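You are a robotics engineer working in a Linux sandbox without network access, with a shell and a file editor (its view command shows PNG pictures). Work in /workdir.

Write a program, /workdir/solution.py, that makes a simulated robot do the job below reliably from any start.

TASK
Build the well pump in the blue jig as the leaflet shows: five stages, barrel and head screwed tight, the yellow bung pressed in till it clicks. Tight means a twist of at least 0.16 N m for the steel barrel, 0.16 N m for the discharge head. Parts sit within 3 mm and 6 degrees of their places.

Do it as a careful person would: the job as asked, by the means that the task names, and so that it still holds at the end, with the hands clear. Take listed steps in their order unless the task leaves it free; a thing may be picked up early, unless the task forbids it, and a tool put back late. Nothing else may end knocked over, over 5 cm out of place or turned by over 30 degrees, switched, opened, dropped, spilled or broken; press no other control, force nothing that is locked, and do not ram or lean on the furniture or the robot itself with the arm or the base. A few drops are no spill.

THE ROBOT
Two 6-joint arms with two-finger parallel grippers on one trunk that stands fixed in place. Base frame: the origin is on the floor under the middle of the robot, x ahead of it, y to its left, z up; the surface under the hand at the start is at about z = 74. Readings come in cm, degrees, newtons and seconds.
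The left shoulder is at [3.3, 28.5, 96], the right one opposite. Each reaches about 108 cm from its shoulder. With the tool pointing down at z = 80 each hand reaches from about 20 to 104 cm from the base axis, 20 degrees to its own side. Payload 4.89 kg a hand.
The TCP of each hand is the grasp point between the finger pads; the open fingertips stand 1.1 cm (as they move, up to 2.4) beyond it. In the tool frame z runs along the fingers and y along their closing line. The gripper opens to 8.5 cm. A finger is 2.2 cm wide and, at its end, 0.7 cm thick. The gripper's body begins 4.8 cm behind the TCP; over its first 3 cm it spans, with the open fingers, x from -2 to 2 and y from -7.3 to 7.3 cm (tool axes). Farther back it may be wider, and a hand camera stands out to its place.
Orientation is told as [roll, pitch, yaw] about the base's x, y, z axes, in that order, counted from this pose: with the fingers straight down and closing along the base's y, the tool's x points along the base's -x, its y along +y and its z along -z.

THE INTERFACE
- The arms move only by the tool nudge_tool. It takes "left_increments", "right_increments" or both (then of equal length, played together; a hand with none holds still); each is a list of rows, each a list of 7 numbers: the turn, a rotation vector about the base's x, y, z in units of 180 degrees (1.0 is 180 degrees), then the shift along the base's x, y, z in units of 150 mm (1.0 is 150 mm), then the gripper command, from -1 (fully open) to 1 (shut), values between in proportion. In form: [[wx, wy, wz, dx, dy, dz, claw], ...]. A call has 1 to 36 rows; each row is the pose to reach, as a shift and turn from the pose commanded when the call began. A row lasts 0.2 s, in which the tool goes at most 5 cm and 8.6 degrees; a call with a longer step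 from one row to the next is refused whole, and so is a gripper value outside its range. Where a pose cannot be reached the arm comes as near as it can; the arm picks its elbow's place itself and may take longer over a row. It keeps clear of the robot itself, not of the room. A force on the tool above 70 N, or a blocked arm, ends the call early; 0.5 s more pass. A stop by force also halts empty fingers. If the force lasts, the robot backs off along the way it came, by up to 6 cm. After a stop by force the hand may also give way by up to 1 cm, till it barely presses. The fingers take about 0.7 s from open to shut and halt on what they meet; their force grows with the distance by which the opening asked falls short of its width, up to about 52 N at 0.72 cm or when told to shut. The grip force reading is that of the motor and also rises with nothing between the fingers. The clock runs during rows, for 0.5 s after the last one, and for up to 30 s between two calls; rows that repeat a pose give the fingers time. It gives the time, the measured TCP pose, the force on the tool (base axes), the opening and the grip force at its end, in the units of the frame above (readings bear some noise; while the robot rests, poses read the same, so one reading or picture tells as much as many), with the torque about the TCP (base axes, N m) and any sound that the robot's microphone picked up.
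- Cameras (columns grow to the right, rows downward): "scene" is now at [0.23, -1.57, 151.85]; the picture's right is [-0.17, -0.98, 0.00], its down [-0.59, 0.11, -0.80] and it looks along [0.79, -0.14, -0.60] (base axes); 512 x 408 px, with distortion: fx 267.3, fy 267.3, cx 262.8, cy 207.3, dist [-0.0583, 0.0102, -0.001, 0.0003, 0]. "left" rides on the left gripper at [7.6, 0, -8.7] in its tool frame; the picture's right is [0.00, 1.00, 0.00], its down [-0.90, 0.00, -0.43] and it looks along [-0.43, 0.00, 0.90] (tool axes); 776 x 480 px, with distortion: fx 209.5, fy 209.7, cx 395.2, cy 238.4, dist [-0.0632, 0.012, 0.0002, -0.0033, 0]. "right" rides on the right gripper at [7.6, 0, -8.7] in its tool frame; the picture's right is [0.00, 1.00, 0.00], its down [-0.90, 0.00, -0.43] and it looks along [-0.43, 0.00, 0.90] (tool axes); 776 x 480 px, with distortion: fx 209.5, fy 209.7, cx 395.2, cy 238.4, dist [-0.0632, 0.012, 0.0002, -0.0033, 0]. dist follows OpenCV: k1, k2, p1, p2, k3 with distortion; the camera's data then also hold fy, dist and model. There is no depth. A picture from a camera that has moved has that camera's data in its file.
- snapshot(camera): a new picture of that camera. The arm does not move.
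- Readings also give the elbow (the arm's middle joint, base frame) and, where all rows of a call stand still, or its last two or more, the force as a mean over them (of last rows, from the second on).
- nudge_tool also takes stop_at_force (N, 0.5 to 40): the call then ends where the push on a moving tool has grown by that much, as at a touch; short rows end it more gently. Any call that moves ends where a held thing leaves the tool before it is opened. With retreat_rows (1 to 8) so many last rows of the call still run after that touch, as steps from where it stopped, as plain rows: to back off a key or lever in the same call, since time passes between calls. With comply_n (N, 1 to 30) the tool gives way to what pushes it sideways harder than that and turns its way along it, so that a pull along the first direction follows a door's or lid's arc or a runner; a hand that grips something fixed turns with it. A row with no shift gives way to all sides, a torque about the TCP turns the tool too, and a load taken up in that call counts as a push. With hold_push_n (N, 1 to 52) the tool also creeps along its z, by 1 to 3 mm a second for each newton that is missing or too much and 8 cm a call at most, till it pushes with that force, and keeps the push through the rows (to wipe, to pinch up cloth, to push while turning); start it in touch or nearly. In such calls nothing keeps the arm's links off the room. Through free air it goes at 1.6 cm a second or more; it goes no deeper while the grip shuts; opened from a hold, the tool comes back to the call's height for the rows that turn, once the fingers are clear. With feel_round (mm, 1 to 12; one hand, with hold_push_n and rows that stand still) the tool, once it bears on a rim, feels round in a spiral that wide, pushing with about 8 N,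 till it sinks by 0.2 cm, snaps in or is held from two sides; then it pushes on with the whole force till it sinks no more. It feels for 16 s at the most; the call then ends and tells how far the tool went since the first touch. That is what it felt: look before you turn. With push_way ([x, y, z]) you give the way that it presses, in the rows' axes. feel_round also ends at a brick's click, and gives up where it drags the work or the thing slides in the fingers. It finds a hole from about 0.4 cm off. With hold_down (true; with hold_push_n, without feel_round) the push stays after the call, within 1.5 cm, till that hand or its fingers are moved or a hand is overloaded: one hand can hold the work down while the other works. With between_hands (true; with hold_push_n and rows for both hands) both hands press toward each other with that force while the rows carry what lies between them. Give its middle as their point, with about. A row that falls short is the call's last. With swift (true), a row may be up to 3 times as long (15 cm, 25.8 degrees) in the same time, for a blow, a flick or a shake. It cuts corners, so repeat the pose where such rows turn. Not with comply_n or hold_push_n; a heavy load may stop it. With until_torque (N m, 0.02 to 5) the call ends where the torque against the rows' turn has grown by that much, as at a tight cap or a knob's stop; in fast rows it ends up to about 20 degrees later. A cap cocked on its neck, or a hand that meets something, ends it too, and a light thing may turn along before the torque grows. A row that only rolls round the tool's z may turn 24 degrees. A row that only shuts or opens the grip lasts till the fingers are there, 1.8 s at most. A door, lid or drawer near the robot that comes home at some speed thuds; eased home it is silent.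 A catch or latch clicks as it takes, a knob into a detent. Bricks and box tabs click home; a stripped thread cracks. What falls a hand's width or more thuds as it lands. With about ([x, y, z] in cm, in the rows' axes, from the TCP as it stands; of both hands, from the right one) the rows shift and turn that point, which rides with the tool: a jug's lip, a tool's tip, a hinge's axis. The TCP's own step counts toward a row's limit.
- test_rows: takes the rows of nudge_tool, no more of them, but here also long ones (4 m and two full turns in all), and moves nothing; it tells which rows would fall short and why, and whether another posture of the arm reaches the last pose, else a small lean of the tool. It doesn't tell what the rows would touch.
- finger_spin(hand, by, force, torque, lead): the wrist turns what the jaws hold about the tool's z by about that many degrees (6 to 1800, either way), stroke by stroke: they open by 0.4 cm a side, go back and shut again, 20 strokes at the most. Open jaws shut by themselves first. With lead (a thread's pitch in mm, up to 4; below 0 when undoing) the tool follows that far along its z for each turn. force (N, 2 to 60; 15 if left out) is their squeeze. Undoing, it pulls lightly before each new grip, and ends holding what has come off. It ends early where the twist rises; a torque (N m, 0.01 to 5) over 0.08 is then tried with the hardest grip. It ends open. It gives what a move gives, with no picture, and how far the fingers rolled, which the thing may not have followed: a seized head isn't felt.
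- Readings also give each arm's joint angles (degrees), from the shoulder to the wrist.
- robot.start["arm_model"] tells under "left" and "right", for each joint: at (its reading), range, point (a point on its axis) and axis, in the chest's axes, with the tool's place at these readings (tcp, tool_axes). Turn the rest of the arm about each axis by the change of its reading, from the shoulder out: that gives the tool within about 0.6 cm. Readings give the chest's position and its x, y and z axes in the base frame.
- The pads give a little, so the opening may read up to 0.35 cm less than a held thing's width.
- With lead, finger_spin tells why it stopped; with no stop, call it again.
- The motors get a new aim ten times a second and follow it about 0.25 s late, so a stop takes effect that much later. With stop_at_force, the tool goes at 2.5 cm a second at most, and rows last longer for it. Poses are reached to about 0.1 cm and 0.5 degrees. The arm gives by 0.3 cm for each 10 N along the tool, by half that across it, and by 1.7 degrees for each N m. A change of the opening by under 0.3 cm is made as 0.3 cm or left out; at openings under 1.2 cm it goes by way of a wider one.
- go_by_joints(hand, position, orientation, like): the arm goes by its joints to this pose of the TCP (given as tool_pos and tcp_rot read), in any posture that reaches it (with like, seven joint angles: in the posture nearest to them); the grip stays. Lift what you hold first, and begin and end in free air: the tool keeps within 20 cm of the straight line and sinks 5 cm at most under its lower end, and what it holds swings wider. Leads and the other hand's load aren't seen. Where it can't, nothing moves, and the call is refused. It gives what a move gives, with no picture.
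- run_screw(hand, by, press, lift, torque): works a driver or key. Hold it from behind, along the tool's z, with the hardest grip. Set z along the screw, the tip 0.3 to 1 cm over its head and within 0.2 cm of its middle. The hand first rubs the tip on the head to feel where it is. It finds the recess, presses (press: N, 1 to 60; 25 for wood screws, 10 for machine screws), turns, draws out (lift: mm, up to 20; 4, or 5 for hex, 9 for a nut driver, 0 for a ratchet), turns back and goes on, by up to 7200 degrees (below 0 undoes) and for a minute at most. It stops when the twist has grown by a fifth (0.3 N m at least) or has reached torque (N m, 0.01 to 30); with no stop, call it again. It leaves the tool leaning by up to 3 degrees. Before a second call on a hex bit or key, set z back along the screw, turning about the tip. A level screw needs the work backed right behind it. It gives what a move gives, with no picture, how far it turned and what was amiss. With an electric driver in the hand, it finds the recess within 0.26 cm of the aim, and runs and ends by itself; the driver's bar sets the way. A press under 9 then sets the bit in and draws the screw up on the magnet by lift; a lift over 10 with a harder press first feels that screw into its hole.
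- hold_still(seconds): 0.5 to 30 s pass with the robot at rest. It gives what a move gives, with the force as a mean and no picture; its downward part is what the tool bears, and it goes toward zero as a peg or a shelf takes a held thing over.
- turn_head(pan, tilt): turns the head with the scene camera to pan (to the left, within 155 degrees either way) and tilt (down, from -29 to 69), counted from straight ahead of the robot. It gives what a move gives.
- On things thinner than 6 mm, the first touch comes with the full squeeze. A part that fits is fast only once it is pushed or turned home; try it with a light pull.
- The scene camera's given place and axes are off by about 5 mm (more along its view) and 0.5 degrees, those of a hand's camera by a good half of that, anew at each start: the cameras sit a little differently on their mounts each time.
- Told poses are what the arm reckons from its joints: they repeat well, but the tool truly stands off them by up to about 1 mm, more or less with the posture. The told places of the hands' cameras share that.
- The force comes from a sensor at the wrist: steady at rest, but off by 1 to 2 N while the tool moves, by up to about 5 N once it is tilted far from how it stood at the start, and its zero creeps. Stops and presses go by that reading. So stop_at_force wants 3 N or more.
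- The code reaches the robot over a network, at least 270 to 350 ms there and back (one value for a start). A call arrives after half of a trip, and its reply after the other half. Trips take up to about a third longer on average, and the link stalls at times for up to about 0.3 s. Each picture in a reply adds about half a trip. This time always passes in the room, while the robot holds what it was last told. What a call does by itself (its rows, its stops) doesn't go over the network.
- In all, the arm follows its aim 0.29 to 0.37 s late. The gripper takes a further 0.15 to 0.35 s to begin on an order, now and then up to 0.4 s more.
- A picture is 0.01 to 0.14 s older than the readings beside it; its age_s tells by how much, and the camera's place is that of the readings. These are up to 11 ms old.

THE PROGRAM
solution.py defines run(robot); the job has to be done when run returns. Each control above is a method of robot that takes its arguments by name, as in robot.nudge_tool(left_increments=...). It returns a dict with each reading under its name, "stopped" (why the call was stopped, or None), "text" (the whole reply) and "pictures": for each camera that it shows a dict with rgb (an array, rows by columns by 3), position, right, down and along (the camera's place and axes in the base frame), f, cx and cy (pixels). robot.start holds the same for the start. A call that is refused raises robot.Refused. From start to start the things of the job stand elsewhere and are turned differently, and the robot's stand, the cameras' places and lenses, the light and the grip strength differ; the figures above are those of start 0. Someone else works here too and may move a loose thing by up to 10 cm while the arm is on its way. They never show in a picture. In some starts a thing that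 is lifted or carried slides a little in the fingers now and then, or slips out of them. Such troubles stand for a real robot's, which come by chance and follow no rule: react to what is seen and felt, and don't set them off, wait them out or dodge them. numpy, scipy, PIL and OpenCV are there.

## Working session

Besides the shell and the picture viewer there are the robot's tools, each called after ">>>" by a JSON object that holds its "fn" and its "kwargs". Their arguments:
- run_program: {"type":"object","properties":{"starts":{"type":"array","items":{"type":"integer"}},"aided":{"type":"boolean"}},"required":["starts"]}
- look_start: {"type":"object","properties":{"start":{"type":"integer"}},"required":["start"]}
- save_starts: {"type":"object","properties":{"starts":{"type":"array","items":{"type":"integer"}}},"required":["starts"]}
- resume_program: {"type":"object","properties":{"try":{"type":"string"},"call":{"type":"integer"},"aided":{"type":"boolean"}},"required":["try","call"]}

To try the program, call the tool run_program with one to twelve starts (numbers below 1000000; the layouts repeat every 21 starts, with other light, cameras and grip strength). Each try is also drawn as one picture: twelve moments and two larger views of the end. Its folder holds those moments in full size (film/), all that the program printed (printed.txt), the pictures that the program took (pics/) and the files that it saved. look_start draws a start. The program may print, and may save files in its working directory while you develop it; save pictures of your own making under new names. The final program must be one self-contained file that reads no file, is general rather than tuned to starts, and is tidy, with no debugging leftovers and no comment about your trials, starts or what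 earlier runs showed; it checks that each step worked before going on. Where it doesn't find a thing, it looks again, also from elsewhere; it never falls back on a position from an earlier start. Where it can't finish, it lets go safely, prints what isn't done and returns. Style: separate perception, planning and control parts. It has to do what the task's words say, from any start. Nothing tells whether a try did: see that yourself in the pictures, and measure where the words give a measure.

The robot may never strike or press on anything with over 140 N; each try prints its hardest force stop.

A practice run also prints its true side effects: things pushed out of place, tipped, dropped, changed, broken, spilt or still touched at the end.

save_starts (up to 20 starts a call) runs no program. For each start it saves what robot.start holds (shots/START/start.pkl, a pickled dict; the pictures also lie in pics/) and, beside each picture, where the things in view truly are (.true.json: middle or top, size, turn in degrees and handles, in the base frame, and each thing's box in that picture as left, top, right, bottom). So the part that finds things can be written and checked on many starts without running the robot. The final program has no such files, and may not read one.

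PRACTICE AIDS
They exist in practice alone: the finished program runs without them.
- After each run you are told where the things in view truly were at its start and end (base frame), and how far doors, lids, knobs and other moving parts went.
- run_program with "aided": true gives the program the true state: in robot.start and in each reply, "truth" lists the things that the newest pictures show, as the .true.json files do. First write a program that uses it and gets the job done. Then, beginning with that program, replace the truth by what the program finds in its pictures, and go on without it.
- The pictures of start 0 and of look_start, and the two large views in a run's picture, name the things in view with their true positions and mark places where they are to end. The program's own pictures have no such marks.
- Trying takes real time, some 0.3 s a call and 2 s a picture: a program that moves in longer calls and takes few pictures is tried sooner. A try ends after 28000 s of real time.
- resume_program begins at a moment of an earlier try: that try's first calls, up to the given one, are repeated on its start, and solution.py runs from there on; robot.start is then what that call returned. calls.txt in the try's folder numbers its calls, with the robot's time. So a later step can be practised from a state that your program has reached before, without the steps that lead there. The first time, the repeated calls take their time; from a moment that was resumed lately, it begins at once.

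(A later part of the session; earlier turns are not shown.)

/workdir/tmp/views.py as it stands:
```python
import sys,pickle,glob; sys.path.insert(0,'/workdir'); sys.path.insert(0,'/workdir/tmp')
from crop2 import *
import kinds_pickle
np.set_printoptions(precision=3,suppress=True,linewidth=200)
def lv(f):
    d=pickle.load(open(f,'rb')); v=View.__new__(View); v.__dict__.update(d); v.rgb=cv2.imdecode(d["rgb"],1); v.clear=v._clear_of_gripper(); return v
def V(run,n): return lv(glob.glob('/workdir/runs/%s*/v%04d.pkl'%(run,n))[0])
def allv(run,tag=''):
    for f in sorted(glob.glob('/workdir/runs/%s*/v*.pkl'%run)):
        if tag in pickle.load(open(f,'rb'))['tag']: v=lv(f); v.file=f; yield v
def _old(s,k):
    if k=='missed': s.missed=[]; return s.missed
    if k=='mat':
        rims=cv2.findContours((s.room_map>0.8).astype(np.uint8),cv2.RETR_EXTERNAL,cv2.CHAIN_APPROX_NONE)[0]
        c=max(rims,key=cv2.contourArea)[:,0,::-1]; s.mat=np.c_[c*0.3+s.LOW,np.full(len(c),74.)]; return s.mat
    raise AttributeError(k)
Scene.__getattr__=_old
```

```bash
cd /workdir/tmp; cat t61.py; echo ----; cat t62.py | head -30; ls ../runs/02[1-5]*/search_*.pkl | wc -l
```

```text
import sys; sys.path.insert(0,'/workdir/tmp')
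from t49 import *
import re
fs=sorted(glob.glob('runs/02[0-3]_*/search_*.pkl'),key=lambda f:(f.split('/')[1],int(f.split('_')[-1][:-4])))[int(sys.argv[1])::int(sys.argv[2])]
for f in fs:
    n=int(f.split('_')[-1][:-4]); m=re.search(r'SEARCH %d .*? r(\d+)'%n,open(f.rsplit('/',1)[0]+'/log.txt').read())
    s,kind,place,views,mine,wrong=case(f)
    if len(sys.argv)>3 and kind.name.split()[-1] not in sys.argv[3]: continue
    th=s.search(kind,views,place,float(m.group(1)) if m else 20.0)
    mine=sorted(mine,key=lambda t:np.linalg.norm(np.array(t['centre'])-(th.middle if th else place)))
    tr=mine[0] if mine else None
    err=np.linalg.norm(th.middle-tr['centre']) if th and tr else -1
    print(f[14:-4].replace('/search',''),'%-8s'%kind.name[-8:],'est',(round(th.pose.tilt),round(float(th.score),2),'T' if th.tumbled else 'S') if th else None,'true',(tr['tilt'],'d%.0f'%np.linalg.norm((tr['centre']-place)[:2])) if tr else None,'err %.1f'%err,flush=True)
----
import sys,time; sys.path.insert(0,'/workdir/tmp')
from views import *
for d in sorted(glob.glob('runs/021_*')+glob.glob('runs/019_*')+glob.glob('runs/023_*'))[int(sys.argv[1])::2]:
    try: n,b=pickle.load(open(d+'/state_b0.pkl','rb'))
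    except Exception as e: continue
    vs=[lv(f) for f in sorted(glob.glob(d+'/v*.pkl')) if int(f[-8:-4])<=n]
    views=[]
    for h in ('left','right'):
        mine=[v for v in vs if v.hand==h][:6]
        for v in mine: v.set_mount(b.cell.arms[h].mount)
        views+=mine
    t0=time.time(); s=Scene(views,b.cell.jig_seen['left']); old=b.cell.scene.things
    diff=[t.kind.name for t in s.things if min((np.linalg.norm(t.middle-o.middle) for o in old if o.kind is t.kind),default=9)>0.5]
    sh=[t for t in s.things if t.kind is SHAFT]
    print(d[5:],'%.0fs'%(time.time()-t0),len(s.things),len(old),'missing',[k.name for k in LOOSE_KINDS if s.missing(k)],'diff',diff,'shaft',[(round(t.score,2),t.pose.pos[2]) for t in sh],'least',min((round(t.score,2),t.kind.name) for t in s.things),flush=True)
206
```

```bash
cd /workdir && cmp solution.py pump.py && cmp pump.py tmp/pump_030.py && echo same && wc -l solution.py && ls runs | tail -15 && python3 tmp/lint.py pump.py
```

```text
same
2400 solution.py
029_start33
029_start39
031_start126
031_start127
031_start128
031_start129
031_start130
031_start131
031_start132
031_start133
031_start134
031_start135
031_start52
031_start54
032_start126
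unused local half_width slab
unused local section slab
unused local bulk rests
undefined self top
unused local name genexpr
unused local at residuals
unused local at residuals
unused local name shows_colour
unused local ring shows_colour
unused local cells layer
unused local foot _walls
unused local slope _walls
unused local place review
unused local kind choice_of
unused local used_up foreseen
unused local without obstacles
unused local near at
unused local pose column
unused local kins shut_in
unused local last shut_in
unused local robot __init__
unused []
long lines 0 lines 2400
```

```bash
cd /workdir && cat src/c3_fit*.py
```

```text
def outline_of(edges, eye):
    """The circles of a part that can be seen from the eye, which is given in the part's axes."""
    circles = []
    for radius, height, colour, side in edges:
        if side == "flanks":
            circles.append(Outline.flanks(radius, height, colour, eye))
            continue
        circle = Outline.circle(radius, height, colour, int(24 + 12 * radius))
        facing = circle.facing(eye)
        shown = {"": np.isfinite(facing), "far": facing < -0.03, "near": facing > 0.03, "end": facing > 0.55 * facing.max()}
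        if side == "end":
            circle.out = np.tile(UP if height else -UP, (len(facing), 1))
        circles.append(circle.only(shown[side]))
    return Outline.join(circles)


def fit_circles(edges, views, pose, freedom, reach=0.0):
    """Lays a part's circles on the edges in the views.

    freedom: how far the pose may be off, along and about its own x, y and z; reach: how far to search first.
    Returns the pose and the share of the outline that lies on edges.
    """
    def moved(x):
        return pose @ Pose(x[:3], from_turn_vector(x[3:6]))

    def residuals(x):
        at = moved(x)
        return np.concatenate([np.sum((view.project(at.apply(outline.points)) - pixels) * normals, 1)
                               + x[6] * np.sign(outline.colour.sum(1)) for view, outline, pixels, normals in seen])

    sigma = np.r_[np.maximum(freedom, 1e-3), 0.3]
    middle = np.r_[np.zeros(6), EDGE_BLOOM]
    x = middle
    for width in (2.0, 1.5, 1.5):
        seen, visible = [], 0
        for view in views:
            at = moved(x)
            outline = outline_of(edges, at.inverse().apply(view.camera.pos))
            pixels_per_cm = view.focal[0] / np.linalg.norm(at.pos - view.camera.pos)
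            shift = best_shift(view, outline, at, reach * pixels_per_cm) if reach and width > 1.5 else 0.0
            good, pixels, normals = find_edges(view, outline, at, width, shift)
            seen.append((view, outline.only(good), pixels, normals))
            visible += view.sees(view.project(at.apply(outline.points))).sum()
        if sum(len(pixels) for _, _, pixels, _ in seen) < 8:
            return pose, 0.0
        x = robust_solve(residuals, x, sigma, middle)
    return moved(x), float(np.sum(np.abs(residuals(x)) < 0.7) / max(visible, 20))


def polygon_yaw(views, pose, corners, radii, height):
    """The turn about the pose's z to a corner of a bright polygon whose corners reach through the radii."""
    angles = np.arange(0, 360, 3.0)
    spots = pose.apply(np.array([heading(angles) * radius + UP * height for radius in radii]))
    level = sum(view.read(view.rgb, view.project(spots))[..., 0].mean(0) for view in views)
    return math.degrees(np.angle(np.mean(level * np.exp(1j * corners * np.radians(angles))))) / corners


def square_foot_yaw(views, pose):
    """The turn about the pose's z to the sides of the housing's square foot."""
    foot = Outline.polygon(rectangle(FOOT_HALF, FOOT_HALF, FOOT_HEIGHT), RED, 24, 0.1)
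    foot = foot.only(np.linalg.norm(foot.points[:, :2], axis=1) > 3.05)
    yaws = np.arange(-45, 45, 0.5)
    scores = np.zeros(len(yaws))
    for view in views:
        for k, yaw in enumerate(yaws):
            at = pose @ Pose(np.zeros(3), turn(UP, yaw))
            eye = at.inverse().apply(view.camera.pos)
            passing = foot.points + (eye - foot.points) * (HOUSING.height - FOOT_HEIGHT) / (eye[2] - FOOT_HEIGHT)
            pixels, normals = foot.drawn(view, at)
            shown = (np.linalg.norm(passing[:, :2], axis=1) > 2.9) & view.sees(pixels)
            scores[k] += np.sum(np.tanh(edge_strength(view, foot, pixels, normals) / 80) * shown)
    return float(yaws[np.argmax(ndimage.gaussian_filter1d(scores, 2, mode="wrap"))])


def calibrate(views, jig):
    """How a camera sits on its mount and where the jig is, from views of the jig from several sides."""
    plate = Outline.polygon(rectangle(*JIG_PLATE, 0.0), BLUE, 16)
    pocket = Outline.polygon(rectangle(JIG_POCKET, JIG_POCKET, JIG_WALL), -BLUE, 10)
    middle = np.r_[np.zeros(6), jig.pos[:2], BENCH + JIG_FLOOR, 0.0, EDGE_BLOOM]
    sigma = np.r_[[0.3] * 6, 3.0, 3.0, 0.1, 5.0, 0.5]

    def placed(x):
        for view in views:
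            view.set_mount(x[:6])
        return Pose(x[6:9], turn(UP, x[9]))

    def residuals(x):
        at = placed(x)
        return np.concatenate([np.sum((view.project(at.apply(outline.points)) - pixels) * normals, 1)
                               + x[10] * outline.colour[:, 2] for view, outline, pixels, normals in seen])

    x = middle
    for reach, width in ((18, 2.0), (4, 2.0), (0, 1.5), (0, 1.5)):
        seen, at = [], placed(x)
        for view in views:
            eye = at.inverse().apply(view.camera.pos)
            wall_pixels = -pocket.facing(eye) * JIG_WALL * view.focal[0] / np.linalg.norm(eye)
            outline = Outline.join([plate, pocket.only(wall_pixels > 1.5)])
            good, pixels, normals = find_edges(view, outline, at, width, best_shift(view, outline, at, reach))
            seen.append((view, outline.only(good), pixels, normals))
        x = robust_solve(residuals, robust_solve(residuals, x, sigma, middle), sigma, middle)
    if np.sum(np.abs(residuals(x)) < 0.7) < 30 * len(views):
        raise Trouble("the jig's edges were not found")
    return x[:6], placed(x)


def keyed(kind, views, pose):
    """The pose, turned so that its x meets a side of the part's square or octagon, or a corner of its hexagon."""
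    if kind is HOUSING:
        return pose.spun(square_foot_yaw(views, pose))
    if kind is IMPELLER:
        return pose.spun(wrap(polygon_yaw(views, pose, 6, (0.52, 0.56, 0.6), kind.height) + 30, 60))
    if kind is HEAD:
        radii = HEAD_HALF * np.array([1.01, 1.035, 1.06])
        return pose.spun(wrap(polygon_yaw(views, pose, 8, radii, kind.height) + 22.5, 45))
    return pose


def fit_part(kind, views, pose, freedom, reach):
    """The pose in which an upright part's circles lie best on edges, and the share of them that does."""
    return fit_circles(kind.edges, [view.whole() for view in views] if kind is SHAFT else views, pose, freedom, reach)


def fit_lying(kind, views, pose, reach):
    """The same for a tube that lies on the bench."""
    edges = [(kind.radius, 0.0, RED, "end"), (kind.radius, kind.height, RED, "end"),
             (kind.radius, kind.height, RED - GREEN, "flanks")]
    for search in (reach, reach / 2, 0.0, 0.0):
        pose, support = fit_circles(edges, views, pose, [0, 1, 1, 8, 0, 0], search)
    return pose, support


def measure(kind, views, pose, freedom, reach):
    """The pose of a part that is thought to be at this one, or None if the views do not show it."""
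    pose, support = fit_part(kind, views, pose, freedom, reach)
    return pose if support > 0.3 else None


def measure_held(kind, view, pose):
    """The same for a part in the fingers; None also if it has clearly sunk, tipped or shifted in them."""
    level, support = fit_part(kind, [view], pose, [0.5, 0.5, 0, 0, 0, 0], 0.4)
    free, free_support = fit_part(kind, [view], pose, [0.5, 0.5, 0.5, 8, 8, 0], 0.8)
    change = pose.inverse() @ free
    if free_support > max(support + 0.15, 0.5) and (change.pos[2] < -0.35 or change.tilt > 4.5):
        return None
    return level if (support > 0.3 or free_support > 0.45) and np.linalg.norm(level.pos - pose.pos) < 0.4 else None


def shows_colour(kind, views, pose):
    """Whether the top of a part in this pose has the colour that it should."""
    name, radius, height, least = kind.cues[0]
    ring = pose.apply(heading(np.arange(0, 360, 10.0)) * radius + UP * height)
    return np.mean([view.read(colour_classes(view)[name], view.project(ring)) for view in views]) > 0.35 * least


def measure_on_axis(kind, views, seat, top):
    """The pose of a part that is at its seat in the pump or has stuck above it, no higher than top; or None."""
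    rises = np.arange(0.0, max(top - seat.pos[2], 0.0) + 0.8, 0.8)
    fits = [fit_part(kind, views, seat.shifted(UP * rise), [0.3, 0.3, 0.6, 4, 4, 0], 0.5) for rise in rises]
    fits = [(support, pose) for pose, support in fits
            if support > 0.45 and pose.tilt < 10.0 and pose.pos[2] > seat.pos[2] - 1.1
            and np.linalg.norm((pose.pos - seat.pos)[:2]) < 0.8 and shows_colour(kind, views, pose)]
    return max(fits, key=lambda fit: fit[0])[1] if fits else None


def vane_contrast(view, pose):
    """How strongly the brightness ripples round the top of a diffuser; its underside is smooth."""
    rings = np.array([heading(np.arange(0, 360, 3.0)) * radius + UP * 1.75 for radius in np.arange(1.3, 2.15, 0.1)])
    levels = np.log(8 + view.read(view.rgb, view.project(pose.apply(rings)))[..., 0])
    return np.abs(np.fft.rfft(levels))[:, [7, 9, 15, 17]].mean() / levels.shape[1]


def shows_top(kind, views, pose):
    """Whether a part that lies flat, in about this pose, has its top up."""
    pose, support = fit_part(kind, views, pose, [1, 1, 0, 0, 0, 0], 0.7)
    if kind is DIFFUSER:
        return np.median([vane_contrast(view, pose) for view in views]) > 0.012
    return support > 0.53


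def sits_at(pose, seat):
    """Whether a measured pose agrees with the seat, as far as the cameras can tell."""
    if pose is None:
        return False
    off = pose.pos - seat.pos
    return np.linalg.norm(off[:2]) < 0.45 and off[2] < 0.6 and pose.tilt < 6.5
```

```bash
cd /workdir && cat src/c3b_shadow*.py
```

```text
def silhouette(kind, drawn, size):
    """A mask of the part, from 0 to 255; drawn(points) gives the pixels of points in the part's axes."""
    def fill(pixels, value):
        cv2.fillConvexPoly(mask, cv2.convexHull((pixels * 16).astype(np.int32)), value, cv2.LINE_AA, 4)

    mask = np.zeros(size, np.uint8)
    for pixels in drawn(kind.rims):
        fill(pixels, 255)
    if kind.bore:
        ends = drawn(kind.rims[0] * [kind.bore / kind.radius, kind.bore / kind.radius, 1]).astype(np.float32)
        area, hole = cv2.intersectConvexConvex(*map(cv2.convexHull, np.split(ends, 2)))
        if area > 1:
            fill(hole[:, 0], 0)
    return mask


class Silhouettes:
    """Finds a part that lies in any way, by what a map's views show of its colours besides the known things."""

    def __init__(self, kind, bench, scene):
        self.kind, self.bench, self.views = kind, bench, bench.views
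        self.evidence = [self._evidence(view, scene) for view in self.views]
        self.supports = scene.obstacles(with_walls=False)

    def _evidence(self, view, scene):
        """Up to 1 where a pixel may show the part, below 0 where it shows mat or jig, 0 where it cannot tell."""
        def beside(things, solids=()):
            return view.past([t.pose.apply(rims * [1.06, 1.06, 1]) for t in things for rims in t.kind.rims] + [*solids]).clear

        classes, jig, known = colour_classes(view), scene.jig.pose, scene.things + scene.pump
        plate = [jig.apply(np.vstack([rectangle(*np.add(JIG_PLATE, 0.15), z) for z in (0.0, JIG_FLOOR)]))]
        bolts = [jig.apply(corner + block((-0.7, -0.7, 0), (0.7, 0.7, 0.5)))
                 for corner in rectangle(*np.subtract(JIG_PLATE, 1.0), JIG_FLOOR)]
        own = sum(classes[name] * beside([t for t in known if name in t.kind.colours], plate if name == "blue" else bolts)
                  for name in self.kind.colours)
        ground = np.maximum(classes["bench"], classes["blue"] * (1 - beside([], plate)) * ("blue" not in self.kind.colours))
        against = 0.2 if self.kind is BAND else 0.7 - 0.65 * classes["shade"] * (self.kind in MIRRORING)
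        return (np.minimum(own, 1 - ground) - against * ground * beside(known)) * scene.mat_in(view)

    def layer(self, height):
        """The evidence on the map's grid at that height over the bench, from the views that look down on it."""
        cells = self.bench.cells + UP * height
        weights = np.array([ramp(unit(view.camera.pos - cells)[..., 2], 0.5, 0.85) * view.sees(view.project(cells))
                            for view in self.views])
        seen = np.array([view.read(evidence, view.project(cells)) for view, evidence in zip(self.views, self.evidence)])
        return (np.sum(seen * weights, 0) / np.maximum(weights.sum(0), 1.0)).astype(np.float32)

    def guesses(self, tilts, rise=0.0):
        """Poses with these tilts, that high over the bench, in which the part's plan covers much evidence, best first."""
        kind, bench, found = self.kind, self.bench, []
        half = math.ceil((math.hypot(kind.radius, kind.height / 2) + 0.8) / bench.CELL)
        for tilt in tilts:
            layer = None
            for azimuth in np.arange(0, 360, 6.0 if kind.is_long else 30.0) if tilt % 180 else [0.0]:
                pose = kind.resting(turn(UP, azimuth) @ turn([0, 1, 0], tilt), np.zeros(3)).shifted(UP * rise)
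                if layer is None:
                    layer = self.layer(pose.apply(UP * kind.height / 2)[2] - BENCH + (0.7 if kind is BAND else 0.0))
                plan = silhouette(kind, lambda p: pose.apply(p)[..., 1::-1] / bench.CELL + half, (2 * half + 1,) * 2)
                around = cv2.dilate(plan, np.ones((5, 5), np.uint8)) - plan
                score = cv2.filter2D(layer, -1, plan / 255) - 0.5 * cv2.filter2D(np.maximum(layer, 0), -1, around / 255)
                found += [(value, pose.shifted(bench.cells[cell] * LEVEL)) for cell, value in bench.peaks(score, 4.0, 0.0)[:3]]
        return [pose for _, pose in sorted(found, key=lambda guess: -guess[0])]

    def places(self, count=4):
        """The likeliest places of the part, well apart."""
        places = []
        for pose in self.guesses(self.kind.rests):
            middle = pose.apply(UP * self.kind.height / 2)
            places += [middle] * all(np.linalg.norm(middle - other) > 10.0 for other in places)
        return places[:count]

    def overlap(self, pose):
        """How much evidence the part covers in this pose, less what sticks out round it, and its area; in cm2."""
        kind, total, area = self.kind, 0.0, 0.0
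        for view, evidence in zip(self.views, self.evidence):
            scale = view.focal[0] / np.linalg.norm(pose.apply(UP * kind.height / 2) - view.camera.pos)
            rims = view.project(pose.apply(kind.rims))
            margin = math.ceil(0.35 * scale)
            low = np.maximum(rims.min((0, 1)).astype(int) - margin - 1, 0)
            high = np.maximum(rims.max((0, 1)).astype(int) + margin + 2, 0)
            window = evidence[low[1]:high[1], low[0]:high[0]]
            if window.size:
                mask = silhouette(kind, lambda p: view.project(pose.apply(p)) - low, window.shape)
                around = cv2.dilate(mask, np.ones((2 * margin + 1,) * 2, np.uint8)) - mask
                total += (np.vdot(mask, window) - np.vdot(around, np.maximum(window, 0))) / (255 * scale ** 2)
                area += np.sum(mask * np.where(window == 0, 0.4, 1.0)) / (255 * scale ** 2)
        return total, area

    def score(self, pose):
        """The share of the part's silhouette in this pose that the views bear out."""
        cover, area = self.overlap(pose)
        return cover / max(area, 1.0)

    def support_near(self, place):
        """How high over the bench the things reach on which a part at that place could rest."""
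        near = np.linalg.norm((self.supports - place)[:, :2], axis=1) < max(self.kind.radius, self.kind.height / 2) + 0.3
        return self.supports[near, 2].max(initial=BENCH) - BENCH

    def climb(self, pose, steps, propped):
        """Improves a pose by single moves; only a propped part may tilt and rise. Returns (merit, pose)."""
        def rated(rot, place, rise):
            return self.overlap(kind.resting(rot, place).shifted(UP * rise))[0], rot, place, rise

        kind, ways = self.kind, np.vstack([np.eye(3), -np.eye(3)])
        best = rated(pose.rot, pose.apply(UP * kind.height / 2), max(pose.apply(kind.rims)[..., 2].min() - BENCH, 0.0))
        for step in steps:
            angle = math.degrees(step / max(kind.radius, kind.height / 2))
            own = ways @ turn(UP, azimuth_of(best[1][:, 2])).T
            moves = [(np.eye(3), way * step) for way in own if propped or abs(way[2]) < 0.5]
            moves += [(turn(way, angle), np.zeros(3)) for way in own if propped or abs(way[2]) > 0.5]
            for _ in range(5):
                before = best
                for spin, shift in moves:
                    _, rot, place, rise = best
                    if -1e-6 < rise + shift[2] < max(self.support_near(place + shift), rise) + 1e-6:
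                        best = max(best, rated(spin @ rot, place + shift, rise + shift[2]), key=lambda guess: guess[0])
                if best is before:
                    break
        return best[0], kind.resting(best[1], best[2]).shifted(UP * best[3])

    def best_fit(self, starts, propped):
        guesses = sorted((self.climb(pose, [0.5], propped) for pose in starts), key=lambda guess: -guess[0])
        return max((self.climb(pose, [0.25, 0.12, 0.06], propped) for _, pose in guesses[:4]), key=lambda guess: guess[0])

    def find(self):
        """The part in the pose that fits best, lying by itself or else propped on something; or None.

        The bush counts as on its side: its silhouette is much the same when it stands, but then its edges show it.
        """
        kind = self.kind
        starts = [pose for tilt in ([90] if kind is BUSH else kind.rests) for pose in self.guesses([tilt])[:6]]
        if not starts:
            return None
        merit, pose = self.best_fit(starts, False)
        starts = [pose, *self.guesses(kind.rests, 1.8)[:4], *self.guesses([] if kind.is_long else [25, 155])[:8]]
        starts = [start for start in starts if self.support_near(start.apply(UP * kind.height / 2))]
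        if starts:
            propped = self.best_fit(starts, True)
            pose = propped[1] if propped[0] > 1.05 * merit else pose
        return Thing(kind, pose, self.score(pose), kind in REVERSIBLE, tumbled=True)
```

```bash
cd /workdir && cat tmp/t87.py && echo ------- && cat tmp/t88.py && echo ------- && cat tmp/t61.py && echo ------ && cat dev.py && cat mkdev.sh
```

```text
from pics import *
views=[]
for d in sorted(glob.glob('/workdir/runs/02[135]_*')):
    for f in sorted(glob.glob(d+'/v*.pkl'))[30:110]:
        raw=pickle.load(open(f,'rb'))
        if raw.get('load') and raw['load'].kind.name==SHAFT.name and 'check_hold' in raw['tag']: views.append(f)
pickle.dump(views,open('shaft_views.pkl','wb')); print(len(views))
def sunk(v,pose,d):
    top=pose.apply(UP*14); low=pose.apply(UP*(14-d)); a,b=v.project(top),v.project(low)
    k=np.linalg.norm(top-v.camera.pos)/np.linalg.norm(low-v.camera.pos)
    w=copy.copy(v); w.__dict__.pop('planes',None); M=np.array([[k,0,b[0]-k*a[0]],[0,k,b[1]-k*a[1]]])
    w.rgb=cv2.GaussianBlur(cv2.warpAffine(v.rgb,M,v.rgb.shape[1::-1],flags=cv2.INTER_LINEAR),(0,0),0.01+0.5*(1-k)); return w
if __name__=='__main__':
  for d in (0,0.4,0.8,1.2,1.8,2.5,3.5):
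    a=[]
    for f in views[::3]:
        v=lv(f); pose=v.tool@v.load.in_tool; w=sunk(v,pose,d)
        lev,sup=fit_part(SHAFT,[w],pose,[.5,.5,0,0,0,0],0.4); free,fs=fit_part(SHAFT,[w],pose,[.5,.5,.5,8,8,0],0.8)
        a.append((sup,fs,(pose.inverse()@free).pos[2],measure_held(SHAFT,w,pose) is None))
    a=np.array(a,float); print(d,'flagged %.2f'%a[:,3].mean(),np.percentile(a[:,:3],[0,50,100],axis=0).T.round(2).tolist())
  v=pv('/workdir/runs/032_start126/pics/225_left.png',1.0); pose=v.tool@held_as(SHAFT,35.,7.5,0.6,False).in_tool
  for s in np.arange(-0.9,1.0,0.3):
    p=pose.shifted(heading(azimuth_of(v.tool.axis))*s); print(round(s,1),[round(fit_part(SHAFT,[v],p,f,r)[1],2) for f,r in (([.5,.5,0,0,0,0],0.4),([.5,.5,.5,8,8,0],0.8))],measure_held(SHAFT,v,p) is None)
-------
from pics import *
b=pickle.load(open('/workdir/runs/023_start105/state_b3.pkl','rb'))[1]; s=b.scene; kins=b.cell.kins
s.pump=s.pump[:2]; print([(t.kind.name,t.middle.round(0)) for t in s.things if s.off_axis(t.middle)<16], SHAFT.rests)
def leaning_shaft(az,tilt):
    rot=turn(UP,az)@turn([0,1,0],tilt); axis=rot[:,2]
    # touches the housing's top rim
    foot_dist=2.76+(6.0-0.82*math.sin(math.radians(tilt)))*math.tan(math.radians(tilt))+0.54/math.cos(math.radians(tilt))
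    foot=s.jig.pose.pos-heading(az)*foot_dist+UP*0.82*math.sin(math.radians(tilt))
    return Thing(SHAFT,Pose(foot,rot),tumbled=True)
for tilt in (30,40,50,60):
  for az in (-70,-20,20,70,120,180,-120):
    t=leaning_shaft(az,tilt); s.things.append(t)
    n=sum(1 for h,k in kins.items() for g in wall_grasps(h,k,t)); gs=possible_grasps(kins,s,[t],False)
    print(tilt,az,t.middle.round(1),n,len(gs),sum(g.load.lean<MOST_LEAN for g in gs)); s.things.remove(t)
-------
import sys; sys.path.insert(0,'/workdir/tmp')
from t49 import *
import re
fs=sorted(glob.glob('runs/02[0-3]_*/search_*.pkl'),key=lambda f:(f.split('/')[1],int(f.split('_')[-1][:-4])))[int(sys.argv[1])::int(sys.argv[2])]
for f in fs:
    n=int(f.split('_')[-1][:-4]); m=re.search(r'SEARCH %d .*? r(\d+)'%n,open(f.rsplit('/',1)[0]+'/log.txt').read())
    s,kind,place,views,mine,wrong=case(f)
    if len(sys.argv)>3 and kind.name.split()[-1] not in sys.argv[3]: continue
    th=s.search(kind,views,place,float(m.group(1)) if m else 20.0)
    mine=sorted(mine,key=lambda t:np.linalg.norm(np.array(t['centre'])-(th.middle if th else place)))
    tr=mine[0] if mine else None
    err=np.linalg.norm(th.middle-tr['centre']) if th and tr else -1
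    print(f[14:-4].replace('/search',''),'%-8s'%kind.name[-8:],'est',(round(th.pose.tilt),round(float(th.score),2),'T' if th.tumbled else 'S') if th else None,'true',(tr['tilt'],'d%.0f'%np.linalg.norm((tr['centre']-place)[:2])) if tr else None,'err %.1f'%err,flush=True)
------
"""development hooks: logs, saved views, resumable state"""
import sys,pickle,time,inspect,os,traceback
sys.path.insert(0,'/workdir')
import pump,kinds_pickle
from pump import *
np.set_printoptions(precision=2,suppress=True,linewidth=200)
LOG=open('log.txt','w')
def log(*a): print(*a,file=LOG,flush=True)
class Counted:
    def __init__(s,robot,n=0): s.r=robot; s.n=n; s.start=robot.start; s.Refused=robot.Refused; s.truth=None; s.last=None; s.step=-1
    def __getattr__(s,k):
        f=getattr(s.r,k)
        def g(**kw):
            s.n+=1; r=f(**kw); s.last=r
            if r.get('truth'): s.truth=r['truth']
            known=('time','left_','right_','chest','head pan')
            extra=[l for l in r['text'].split('\n') if l.strip() and not l.startswith(known) and 'joints allow a turn' not in l and 'changed by as much' not in l and k!='snapshot' and len(l)<400]
            if extra: log('   #',s.n,' | '.join(extra)[:420])
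            return r
        return g
R=None
def where():
    return '/'.join(f.function for f in inspect.stack(0)[2:6][::-1] if f.function not in ('run','follow','<module>','<listcomp>','_run_code','_run_module_as_main'))
def hook(robot,n=0):
    global R; R=Counted(robot,n)
    play,look=Arm.play,Arm.look
    def play2(a,poses,**o):
        r='EXC'; w=where()
        try: r=play(a,poses,**o); return r
        finally:
            m=a.measured; part=(m@a.load.in_tool).pos if a.load else m.pos
            log('%d t%.0f %s %s n%d'%(R.n,a.reply['time'],a.hand[0],w,len(poses)),'part' if a.load else 'tcp',part,'az %.0f'%azimuth_of(m.axis),'off',m.pos-poses[-1].pos,'F',a.force.round(1),'T',a.torque,'gap',a.gap,a.reply[a.hand+'_grasp_force'],('STOP '+r[11:18]) if r else '')
    def look2(a):
        v=look(a); d=dict(vars(v)); d['rgb']=cv2.imencode('.png',v.rgb.astype(np.uint8))[1]; d.pop('clear'); d.update(tag=where(),hand=a.hand,load=a.load,truth=R.truth,n=R.n,step=getattr(R,'__dict__').get('step'))
        pickle.dump(d,open('v%04d.pkl'%R.n,'wb')); log(R.n,'LOOK',a.hand[0],d['tag'],'F',a.force.round(1),'T',a.torque,'gap',a.gap); return v
    Arm.play,Arm.look=play2,look2
    return R
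def save(obj,name):
    arms=obj.cell.arms.values(); keep=[a.reply for a in arms]
    for a in arms: a.robot=None; a.reply={k:v for k,v in a.reply.items() if k!='pictures'}
    pickle.dump((R.n,obj),open('state_%s.pkl'%name,'wb')); log('STATE',name,R.n)
    for a,k in zip(arms,keep): a.robot=R; a.reply=k
def truth(word,near=None):
    ts=[t for t in R.truth or [] if word in t['name']]
    if near is not None: ts=sorted(ts,key=lambda t:np.linalg.norm(np.array(t['centre'])-near))[:1]
    return [(t['centre'],t['yaw'],t['tilt'],t['foot_top_z'][0]) for t in ts]
def load(robot,run,name):
    n,obj=pickle.load(open('/workdir/runs/%s/state_%s.pkl'%(run,name),'rb')); hook(robot,n)
    for a in obj.cell.arms.values(): a.robot=R
    return obj

def watch(b):
    """logs results and saves states while a Builder works"""
    B=Builder; do,rel,trace,low,work,put,search=B.do,B.release,B.trace,B.lower,B.work_in,Workcell.put_down,Scene.search
    def do2(s,step):
        i=len(s.scene.pump); R.step=i; save(s,'b%d'%i); t=time.time()
        do(s,step); log('DONE',i,'real %.0f s'%(time.time()-t))
    def rel2(s,arm,step):
        pose=arm.part; ok=rel(s,arm,step)
        log('RESULT',R.step,step.kind.name,arm.hand,'part',pose.pos,ok,truth(step.kind.name[-4:],pose.pos+UP*step.kind.height/2))
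        if not ok: print('unseen',R.step,R.n)
        return ok
    def trace2(s,arm,step,place,home):
        save(s,'trace%d_%d'%(R.step,R.n)); before=list(s.scene.things); r=trace(s,arm,step,place,home)
        new=[t for t in s.scene.things if t not in before]
        log('TRACE',R.step,R.n,r); return r
    def search2(s,kind,views,place,reach=20.0):
        pickle.dump((s,kind,place,R.n,len(views),R.truth),open('search_%d.pkl'%R.n,'wb')); before=list(s.things); t0=time.process_time(); r=search(s,kind,views,place,reach)
        new=[t for t in s.things if t not in before]
        log('SEARCH',R.n,kind.name,'r%d %.0fs'%(reach,time.process_time()-t0),[(t.kind.name,t.middle.round(1).tolist(),round(t.pose.tilt),round(azimuth_of(t.pose.axis)),round(float(t.score),2),'T' if t.tumbled else 'S') for t in new],'gone',[t.kind.name for t in before if t not in s.things],truth(kind.name[-4:],r.middle if r else place)); return r
    def low2(s,arm,step):
        l=low(s,arm,step); log('LEFT',R.step,'%.2f'%l); return l
    def work2(s,arm,step):
        l0=arm.part.pos[2]-step.entered; save(s,'blocked%d_%d'%(R.step,R.n)); l=work(s,arm,step); print('work',R.step,'%.2f>%.2f'%(l0,l)); return l
    def put2(s,arm):
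        k=arm.load.kind; lean=arm.load.lean; put(s,arm); log('PUT',k.name,'lean %.0f'%lean,[(t.middle,round(t.pose.tilt)) for t in s.scene.things[-1:]])
    G=Workcell.check_hold.__globals__; held=G['measure_held']
    def held2(kind,view,pose):
        p=held(kind,view,pose)
        if p is None: log('HELD none')
        elif abs((p.pos-pose.pos)@pose.axis)>0.02: log('HELD slid',kind.name,p.pos-pose.pos,round(p.tilt,1),truth(kind.name[-4:],pose.pos))
        return p
    G['measure_held']=held2
    B.do,B.release,B.trace,B.lower,B.work_in,Workcell.put_down,Scene.search=do2,rel2,trace2,low2,work2,put2,search2
def start_number():
    import re; m=re.search(r'start(\d+)',os.getcwd()); return int(m.group(1)) if m else None
def let_slip(a,poses,share,play=None):
    """opens the fingers part of the way through a move, to practise the recovery"""
    play=play or Arm.play; k=int(len(poses)*share); load,a.load=a.load,None
    if k: play(a,poses[:k])
    a.open_on_the_way(load.width+0.7); play(a,(poses[k:]+[poses[-1]]*3)[:3]); a.claw=1.0; play(a,[a.aim]); a.load=load
    log('INJECTED',load.kind.name,a.part.pos,'tilt %.0f'%a.part.tilt); raise Dropped(a)
def inject(plan):
    """plan: {step: (which move after the grip, share)}"""
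    follow,count=Arm.follow,Workcell.count_as_held; st={'k':0}
    def count2(s,arm,load): st['k']=0; count(s,arm,load)
    def follow2(a,poses):
        if a.load and R.step in plan:
            st['k']+=1
            if st['k']>plan[R.step][0]: let_slip(a,poses,plan.pop(R.step)[1])
        follow(a,poses)
    Arm.follow,Workcell.count_as_held=follow2,count2
def go(b,first=None,last=20):
    watch(b)
    try:
        if first is None: b.cell.look_round()
        elif first: first()
        for step in STEPS[len(b.scene.pump):last]: b.make_way(); b.do(step)
        print('BUILT')
    except (Trouble,R.Refused) as e:
        log(traceback.format_exc()); print('STOPPED',R.n,b.scene and len(b.scene.pump),e); save(b,'stopped')
    except Exception as e:
        log(traceback.format_exc()); print('ERROR',R.n,traceback.format_exc()[-400:]); save(b,'stopped'); return
    b.finish()
#!/bin/sh
# solution.py = the program with the development hooks and the run() given on stdin, in one file
cd /workdir; ./build.sh
{ cat pump.py; cat <<'Q'

import sys,types,copyreg
pump=types.ModuleType('pump'); pump.__dict__.update(globals()); sys.modules['pump']=pump
for _v in list(globals().values()):
    if isinstance(_v,type) and _v.__module__==Pose.__module__ and _v is not Pose: _v.__module__='pump'
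Pose.__module__='pump'
def by_name(n): return [k for k in vars(pump).values() if isinstance(k,Kind) and k.name==n][0]
by_name.__module__='kinds_pickle'; sys.modules['kinds_pickle']=types.ModuleType('kinds_pickle'); sys.modules['kinds_pickle'].by_name=by_name
copyreg.pickle(Kind,lambda k:(by_name,(k.name,)))
Q
grep -v "^import pump,kinds_pickle\|^from pump import\|^sys.path.insert" dev.py; cat; } > solution.py
```

```bash
cd /workdir && cat src/h_build*.py
```

```text
class Screwing:
    """Turns a part that rests on its thread, stroke by stroke. Angles count from the first grip, anticlockwise."""
    TIGHT = 0.5
    FULL_TURN = 360.0 * THREAD_LENGTH / THREAD_LEAD

    def __init__(self, arm, scene):
        self.arm, self.kind, self.axis = arm, arm.load.kind, arm.part.pos
        self.gap = self.kind.grip_width + 1.3
        self.grip = arm.measured.shifted(-UP * 0.25)
        self.low, self.high = turning_range(arm.kin, scene, self.grip, self.axis, self.gap)
        self.turned = 0.0

    @property
    def angle(self):
        return turn_vector(self.arm.aim.rot @ self.grip.rot.T)[2]

    def arc(self, goal, step):
        start = self.angle
        angles = np.linspace(start, goal, max(1, math.ceil(abs(goal - start) / step)) + 1)[1:]
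        return [self.grip.turned(turn(UP, angle), self.axis) for angle in angles]

    def turn_to(self, goal, step, **options):
        """Returns whether the thread ended the turn early."""
        start = self.angle
        stopped = self.arm.play(self.arc(goal, step), **options)
        self.turned += start - self.angle
        return bool(stopped)

    def take_back(self):
        """Grips the part anew, as far back as the arm reaches and the part's flats allow."""
        room = self.high + 1.5 - self.angle
        back = room - room % self.kind.flats if self.kind.flats else room
        if back > 5.0:
            self.arm.change_grip(self.gap, self.arc(self.angle + back, 8.0))
        if abs(self.arm.gap - self.kind.grip_width) > 0.4:
            raise Trouble(f"the fingers lost the {self.kind.name} while screwing it")

    def tighten(self):
        """Goes on by small steps while the thread resists. Returns the twist that it reached."""
        slack, twist = self.arm.twist(self.axis), 0.0
        for count in range(30):
            if twist > self.TIGHT or self.angle < self.low - 2.0 or (count > 4 and twist < 0.1):
                break
            self.turn_to(self.angle - 0.7, 0.7)
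            twist = self.arm.twist(self.axis) - slack
        return twist

    def run(self):
        """Screws the part home. Returns the twist at the end, in N m, or zero if it never came tight."""
        self.arm.move(self.grip, 0.15)
        for _ in range(70):
            span = self.high - self.low
            if span < (self.kind.flats or 20.0) or self.turned > self.FULL_TURN + 720:
                break
            goal = self.low + (span % self.kind.flats / 2 if self.kind.flats else 0.0)
            ending = self.turned + self.angle - goal > self.FULL_TURN - 40
            step, torque = (1.5, 0.25) if ending else (7.5 if self.turned else 3.0, 0.35)
            if goal < self.angle - 1.0 and self.turn_to(goal, step, until_torque=torque):
                twist = self.tighten()
                if twist > self.TIGHT:
                    return twist
            self.take_back()
        return 0.0


class Builder:
    """Goes through the leaflet's steps."""
    BESIDE = 10.0

    def __init__(self, robot):
        self.cell = Workcell(robot)
        self.hexagon = 0.0

    @property
    def scene(self):
        return self.cell.scene

    def key_for(self, step):
        return self.hexagon if step.kind is IMPELLER else self.scene.jig.pose.yaw

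    def on_axis(self, arm, height, yaw=0.0):
        """The upright pose on the jig's axis, as this arm reckons it."""
        return upright(self.cell.jig_seen[arm.hand].pos * LEVEL + UP * height, yaw)

    def find_guide(self, arm, step, views):
        """Where the part stands by which this step's is aimed; if it is not seen, it is looked at from a bit higher."""
        known = self.on_axis(arm, max(thing.pose.pos[2] for thing in self.scene.pump if thing.kind is step.guide))
        guide = measure(step.guide, views, known, [0.4, 0.4, 0.15, 0, 0, 0], 0.6)
        if guide is None:
            arm.move(arm.aim.shifted(UP * 2.0 - heading(azimuth_of(arm.aim.axis)) * 3.0))
            guide = measure(step.guide, [self.cell.check_hold(arm)], known, [0.4, 0.4, 0.4, 0, 0, 0], 0.9)
        return guide or known

    def line_up(self, arm, step):
        """Carries the load low to the pump's side, raises it and sets it over the pump."""
        cell, kind = self.cell, step.kind
        yaws = fitting_yaws(arm.kin, self.scene, arm.load, step, self.key_for(step))
        if not yaws:
            raise Trouble(f"no way to bring the {kind.name} into the pump")
        top, yaw = self.scene.pump_top(), yaws[0][1]
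        guide, back = self.on_axis(arm, top + 1.0, yaw), -heading(yaw + arm.load.way)
        beside = arm.load.tool_for(guide.shifted(back * self.BESIDE))
        cell.travel(arm, staging_pose(arm.kin, self.scene, arm.load, beside))
        cell.travel(arm, beside)
        views = [cell.check_hold(arm, with_key=kind in (IMPELLER, HEAD))]
        if step.guide is not JIG:
            arm.move(arm.load.tool_for(guide.shifted(back * (kind.radius + min(step.guide.radius, 2.8) + 0.3))))
            guide = self.find_guide(arm, step, views + [cell.check_hold(arm, retreat=beside)])
        for _ in range(3):
            arm.move(arm.load.tool_for(upright(guide.pos * LEVEL + UP * (top + 0.5), yaw)), 1.0)
            if kind is SPRING:  # over the poppet, its wire cannot be told from the poppet's edges
                break
            view = cell.check_hold(arm, retreat=beside)
            if step.guide is SHAFT:
                guide = measure(SHAFT, [view], guide, [0.2, 0.2, 0, 0, 0, 0], 0.15) or guide
            if np.linalg.norm((arm.part.pos - guide.pos)[:2]) < 0.05:
                break

    def lower(self, arm, step):
        """Brings the load down the pump's axis and pushes it in. Returns how far it stays short."""
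        slant = np.zeros(3)
        if step.kind in (IMPELLER, BARREL):
            slant = (arm.part.pos - self.cell.jig_seen[arm.hand].pos) * LEVEL / (SHAFT.height - 2.0)
        for height, pace in ((self.scene.pump_top() - 1.2, 0.12), (step.entered + 1.1, 0.3), (step.entered - 0.5, 0.12)):
            depth = arm.part.pos[2] - max(height, step.entered - 0.5)
            if depth > 0.2 and arm.feel(arm.aim.shifted(-(UP + slant) * depth), pace):
                break
        return self.push(arm, step, slant)

    @staticmethod
    def push(arm, step, slant=0.0):
        """Pushes the load down with the step's force. Returns how far it stays short."""
        left = max(arm.part.pos[2] - step.entered, 0.0)
        shift = (UP + slant * left / (left + 3.0)) * (left + 0.3 + 0.065 * step.push)
        arm.feel(arm.aim.shifted(-shift), 0.3 if left > 1.0 else 0.12, step.push)
        return arm.part.pos[2] - step.entered

    def work_in(self, arm, step):
        """Feels round, and turns a keyed part to and fro, till it sinks. Returns how far it stays short."""
        arm.play([arm.aim] * 3, hold_push_n=max(step.push, 10.0), push_way=[0, 0, -1], feel_round=3)
        arm.rest()
        left = self.push(arm, step)
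        for angle in (4.0, -8.0, 12.0, -16.0) if step.key else ():
            if left < 0.5:
                break
            raised = arm.aim.shifted(UP * 0.15)
            arm.follow([raised] + line(raised, raised.turned(turn(UP, angle), arm.part.pos), swing=2.0))
            left = self.push(arm, step)
        return left

    @staticmethod
    def press(arm, slack, is_home):
        """Presses harder and harder, up to 56 N over the slack reading, till the load is home. Returns whether it is."""
        for _ in range(25):
            if is_home() or arm.force[2] - slack > 56.0:
                break
            arm.move(arm.aim.shifted(-UP * 0.45), 0.15)
        arm.move(arm.aim.shifted(UP * (arm.measured.pos[2] - arm.aim.pos[2])), 0.5)
        return is_home()

    def screw(self, arm):
        """Screws the load down. Returns whether it came tight."""
        screwing = Screwing(arm, self.scene)
        load = self.cell.count_as_released(arm)
        twist = screwing.run()
        self.cell.count_as_held(arm, load)
        if twist:
            print(f"The {load.kind.name} is tightened with {twist:.2f} N m after {screwing.turned / 360:.2f} turns.")
        return twist > 0

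    def withdraw(self, arm, slack):
        """Draws the load gently up out of the pump, unless the pump hangs on to it."""
        start = arm.measured
        arm.move(start.shifted(UP * 0.6), 0.15)
        clear = arm.aim.shifted(UP * max(self.scene.pump_top() + 1.0 - arm.part.pos[2], 0.1))
        if arm.force[2] < slack - 9.0 or arm.feel(clear, 0.3, 7.0):
            arm.move(start, 0.3)
            raise Trouble(f"the {arm.load.kind.name} is stuck in the pump")

    def fit(self, arm, step):
        """Puts the load into the pump. Returns whether it went in; if not, it is drawn out again."""
        kind = step.kind
        if self.scene.off_axis(arm.part.pos) > 1.2:
            self.line_up(arm, step)
        slack, clicks = arm.force[2], arm.clicks
        left = self.lower(arm, step)
        if left > 0.2:
            left = self.work_in(arm, step)
        if left > 0.3 and step.seat + left < step.tight_below:
            self.press(arm, slack, lambda: arm.part.pos[2] < step.entered + 0.15)
        elif left > 0.45:
            self.withdraw(arm, slack)
            return False
        if kind is BUNG and not self.press(arm, slack, lambda: arm.clicks > clicks):
            raise Trouble("the yellow bung did not click")
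        if step.catch == THREAD_LENGTH and (left < -0.3 or not self.screw(arm)):
            print(f"The {kind.name} does not meet its thread.")
            self.withdraw(arm, slack)
            arm.load = arm.load.flipped() if kind in REVERSIBLE else arm.load
            return False
        if kind in (SHAFT, IMPELLER):
            self.hexagon = arm.part.yaw
        return True

    def release(self, arm, step):
        """Lets go, draws back and looks at the part from above and from the side. Returns whether it is seen to sit."""
        kind, back = step.kind, -heading(azimuth_of(arm.aim.axis))
        seat = upright(arm.part.pos * LEVEL + UP * (POCKET_FLOOR + step.seat))
        self.cell.let_go(arm)
        arm.move(arm.aim.shifted(UP * (1.0 if kind is SHAFT else kind.height - kind.grip[1] + 0.9)), 1.0)
        views = [arm.look()]
        arm.move(arm.aim.shifted(back * 8.0), 1.5)
        views.append(arm.look())
        return sits_at(measure(kind, views, seat, [0.3, 0.3, 0.6, 4, 4, 0], 0.5), seat) and shows_colour(kind, views, seat)

    def trace(self, arm, step, place, was_home):
        """Looks round a place for the step's part and notes where it is. Returns whether it is out of its place."""
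        kind, scene = step.kind, self.scene
        missing, seat = scene.missing(kind), self.on_axis(arm, step.entered, self.key_for(step))
        views = self.cell.overlook(arm, place)
        pose = measure_on_axis(kind, views, seat, scene.pump_top()) if scene.off_axis(place) < 4.0 else None
        if pose is None:
            self.cell.locate(arm, kind, place, views)
        elif not (was_home and sits_at(pose, seat)):
            height = pose.pos[2] if pose.pos[2] > step.entered + 0.4 else step.entered
            scene.things.append(Thing(kind, upright(pose.pos * LEVEL + UP * height, seat.yaw)))
        return scene.missing(kind) < missing

    def do(self, step):
        """Fits the step's part. One that falls, or is seen out of its place, is traced and fitted again."""
        doubted, self.cell.regrips = False, 0
        for _ in range(10):
            try:
                arm = self.cell.fetch(step, self.key_for(step))
                if not self.fit(arm, step):
                    continue
                top = arm.part.apply(UP * step.kind.height)
                if self.release(arm, step) or step.catch or doubted or not self.trace(arm, step, top, True):
                    self.scene.pump.append(Thing(step.kind, self.on_axis(arm, POCKET_FLOOR + step.seat)))
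                    return
                doubted = True
                print(f"The {step.kind.name} is not in its place.")
            except Slid as slid:
                print(f"Taking a part anew: {slid}.")
            except Dropped as drop:
                print(f"Looking for a part: {drop}.")
                top = drop.arm.part.apply(UP * step.kind.height)
                self.cell.let_go(drop.arm)
                self.trace(drop.arm, step, top, False)
        raise Trouble(f"the {step.kind.name} did not go into the pump")

    def make_way(self):
        """Brings into the open, while they can still be reached, the parts that the growing pump would shut in."""
        for thing in shut_in(self.cell.kins, self.scene):
            try:
                self.cell.bring_out(thing.kind, thing)
            except Dropped as drop:
                place, kind = drop.arm.part.pos, drop.arm.load.kind
                self.cell.let_go(drop.arm)
                self.cell.locate(drop.arm, kind, place)
            except Trouble as trouble:
                print(f"While making way: {trouble}.")

    def build(self):
        self.cell.look_round()
        for step in STEPS:
            self.make_way()
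            self.do(step)

    def empty_hand(self, arm):
        """Puts down what the hand holds, or leaves it where it is if it is in the pump."""
        if arm.load and (self.scene.off_axis(arm.part.pos) > 1.2 or arm.part.pos[2] > self.scene.pump_top()):
            self.cell.put_down(arm)
        elif arm.claw > 0.99:
            arm.load = None
            arm.set_gap(arm.gap + 1.5)
            arm.move(arm.aim.shifted(-arm.aim.axis * 7.0), 1.0)

    def finish(self):
        """Takes both hands, empty, away from the work."""
        for action, arm in itertools.product((self.empty_hand, self.cell.park), self.cell.arms.values()):
            try:
                if self.scene:
                    action(arm)
            except (Trouble, arm.robot.Refused) as trouble:
                arm.load = None
                print(f"While clearing the {arm.hand} hand: {trouble}.")


def run(robot):
    builder = Builder(robot)
    try:
        builder.build()
        print("The pump is built.")
    except (Trouble, robot.Refused) as trouble:
        done = len(builder.scene.pump) if builder.scene else 0
        print(f"Stopped: {trouble}. Not fitted: {', '.join(step.kind.name for step in STEPS[done:])}.")
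    builder.finish()
```

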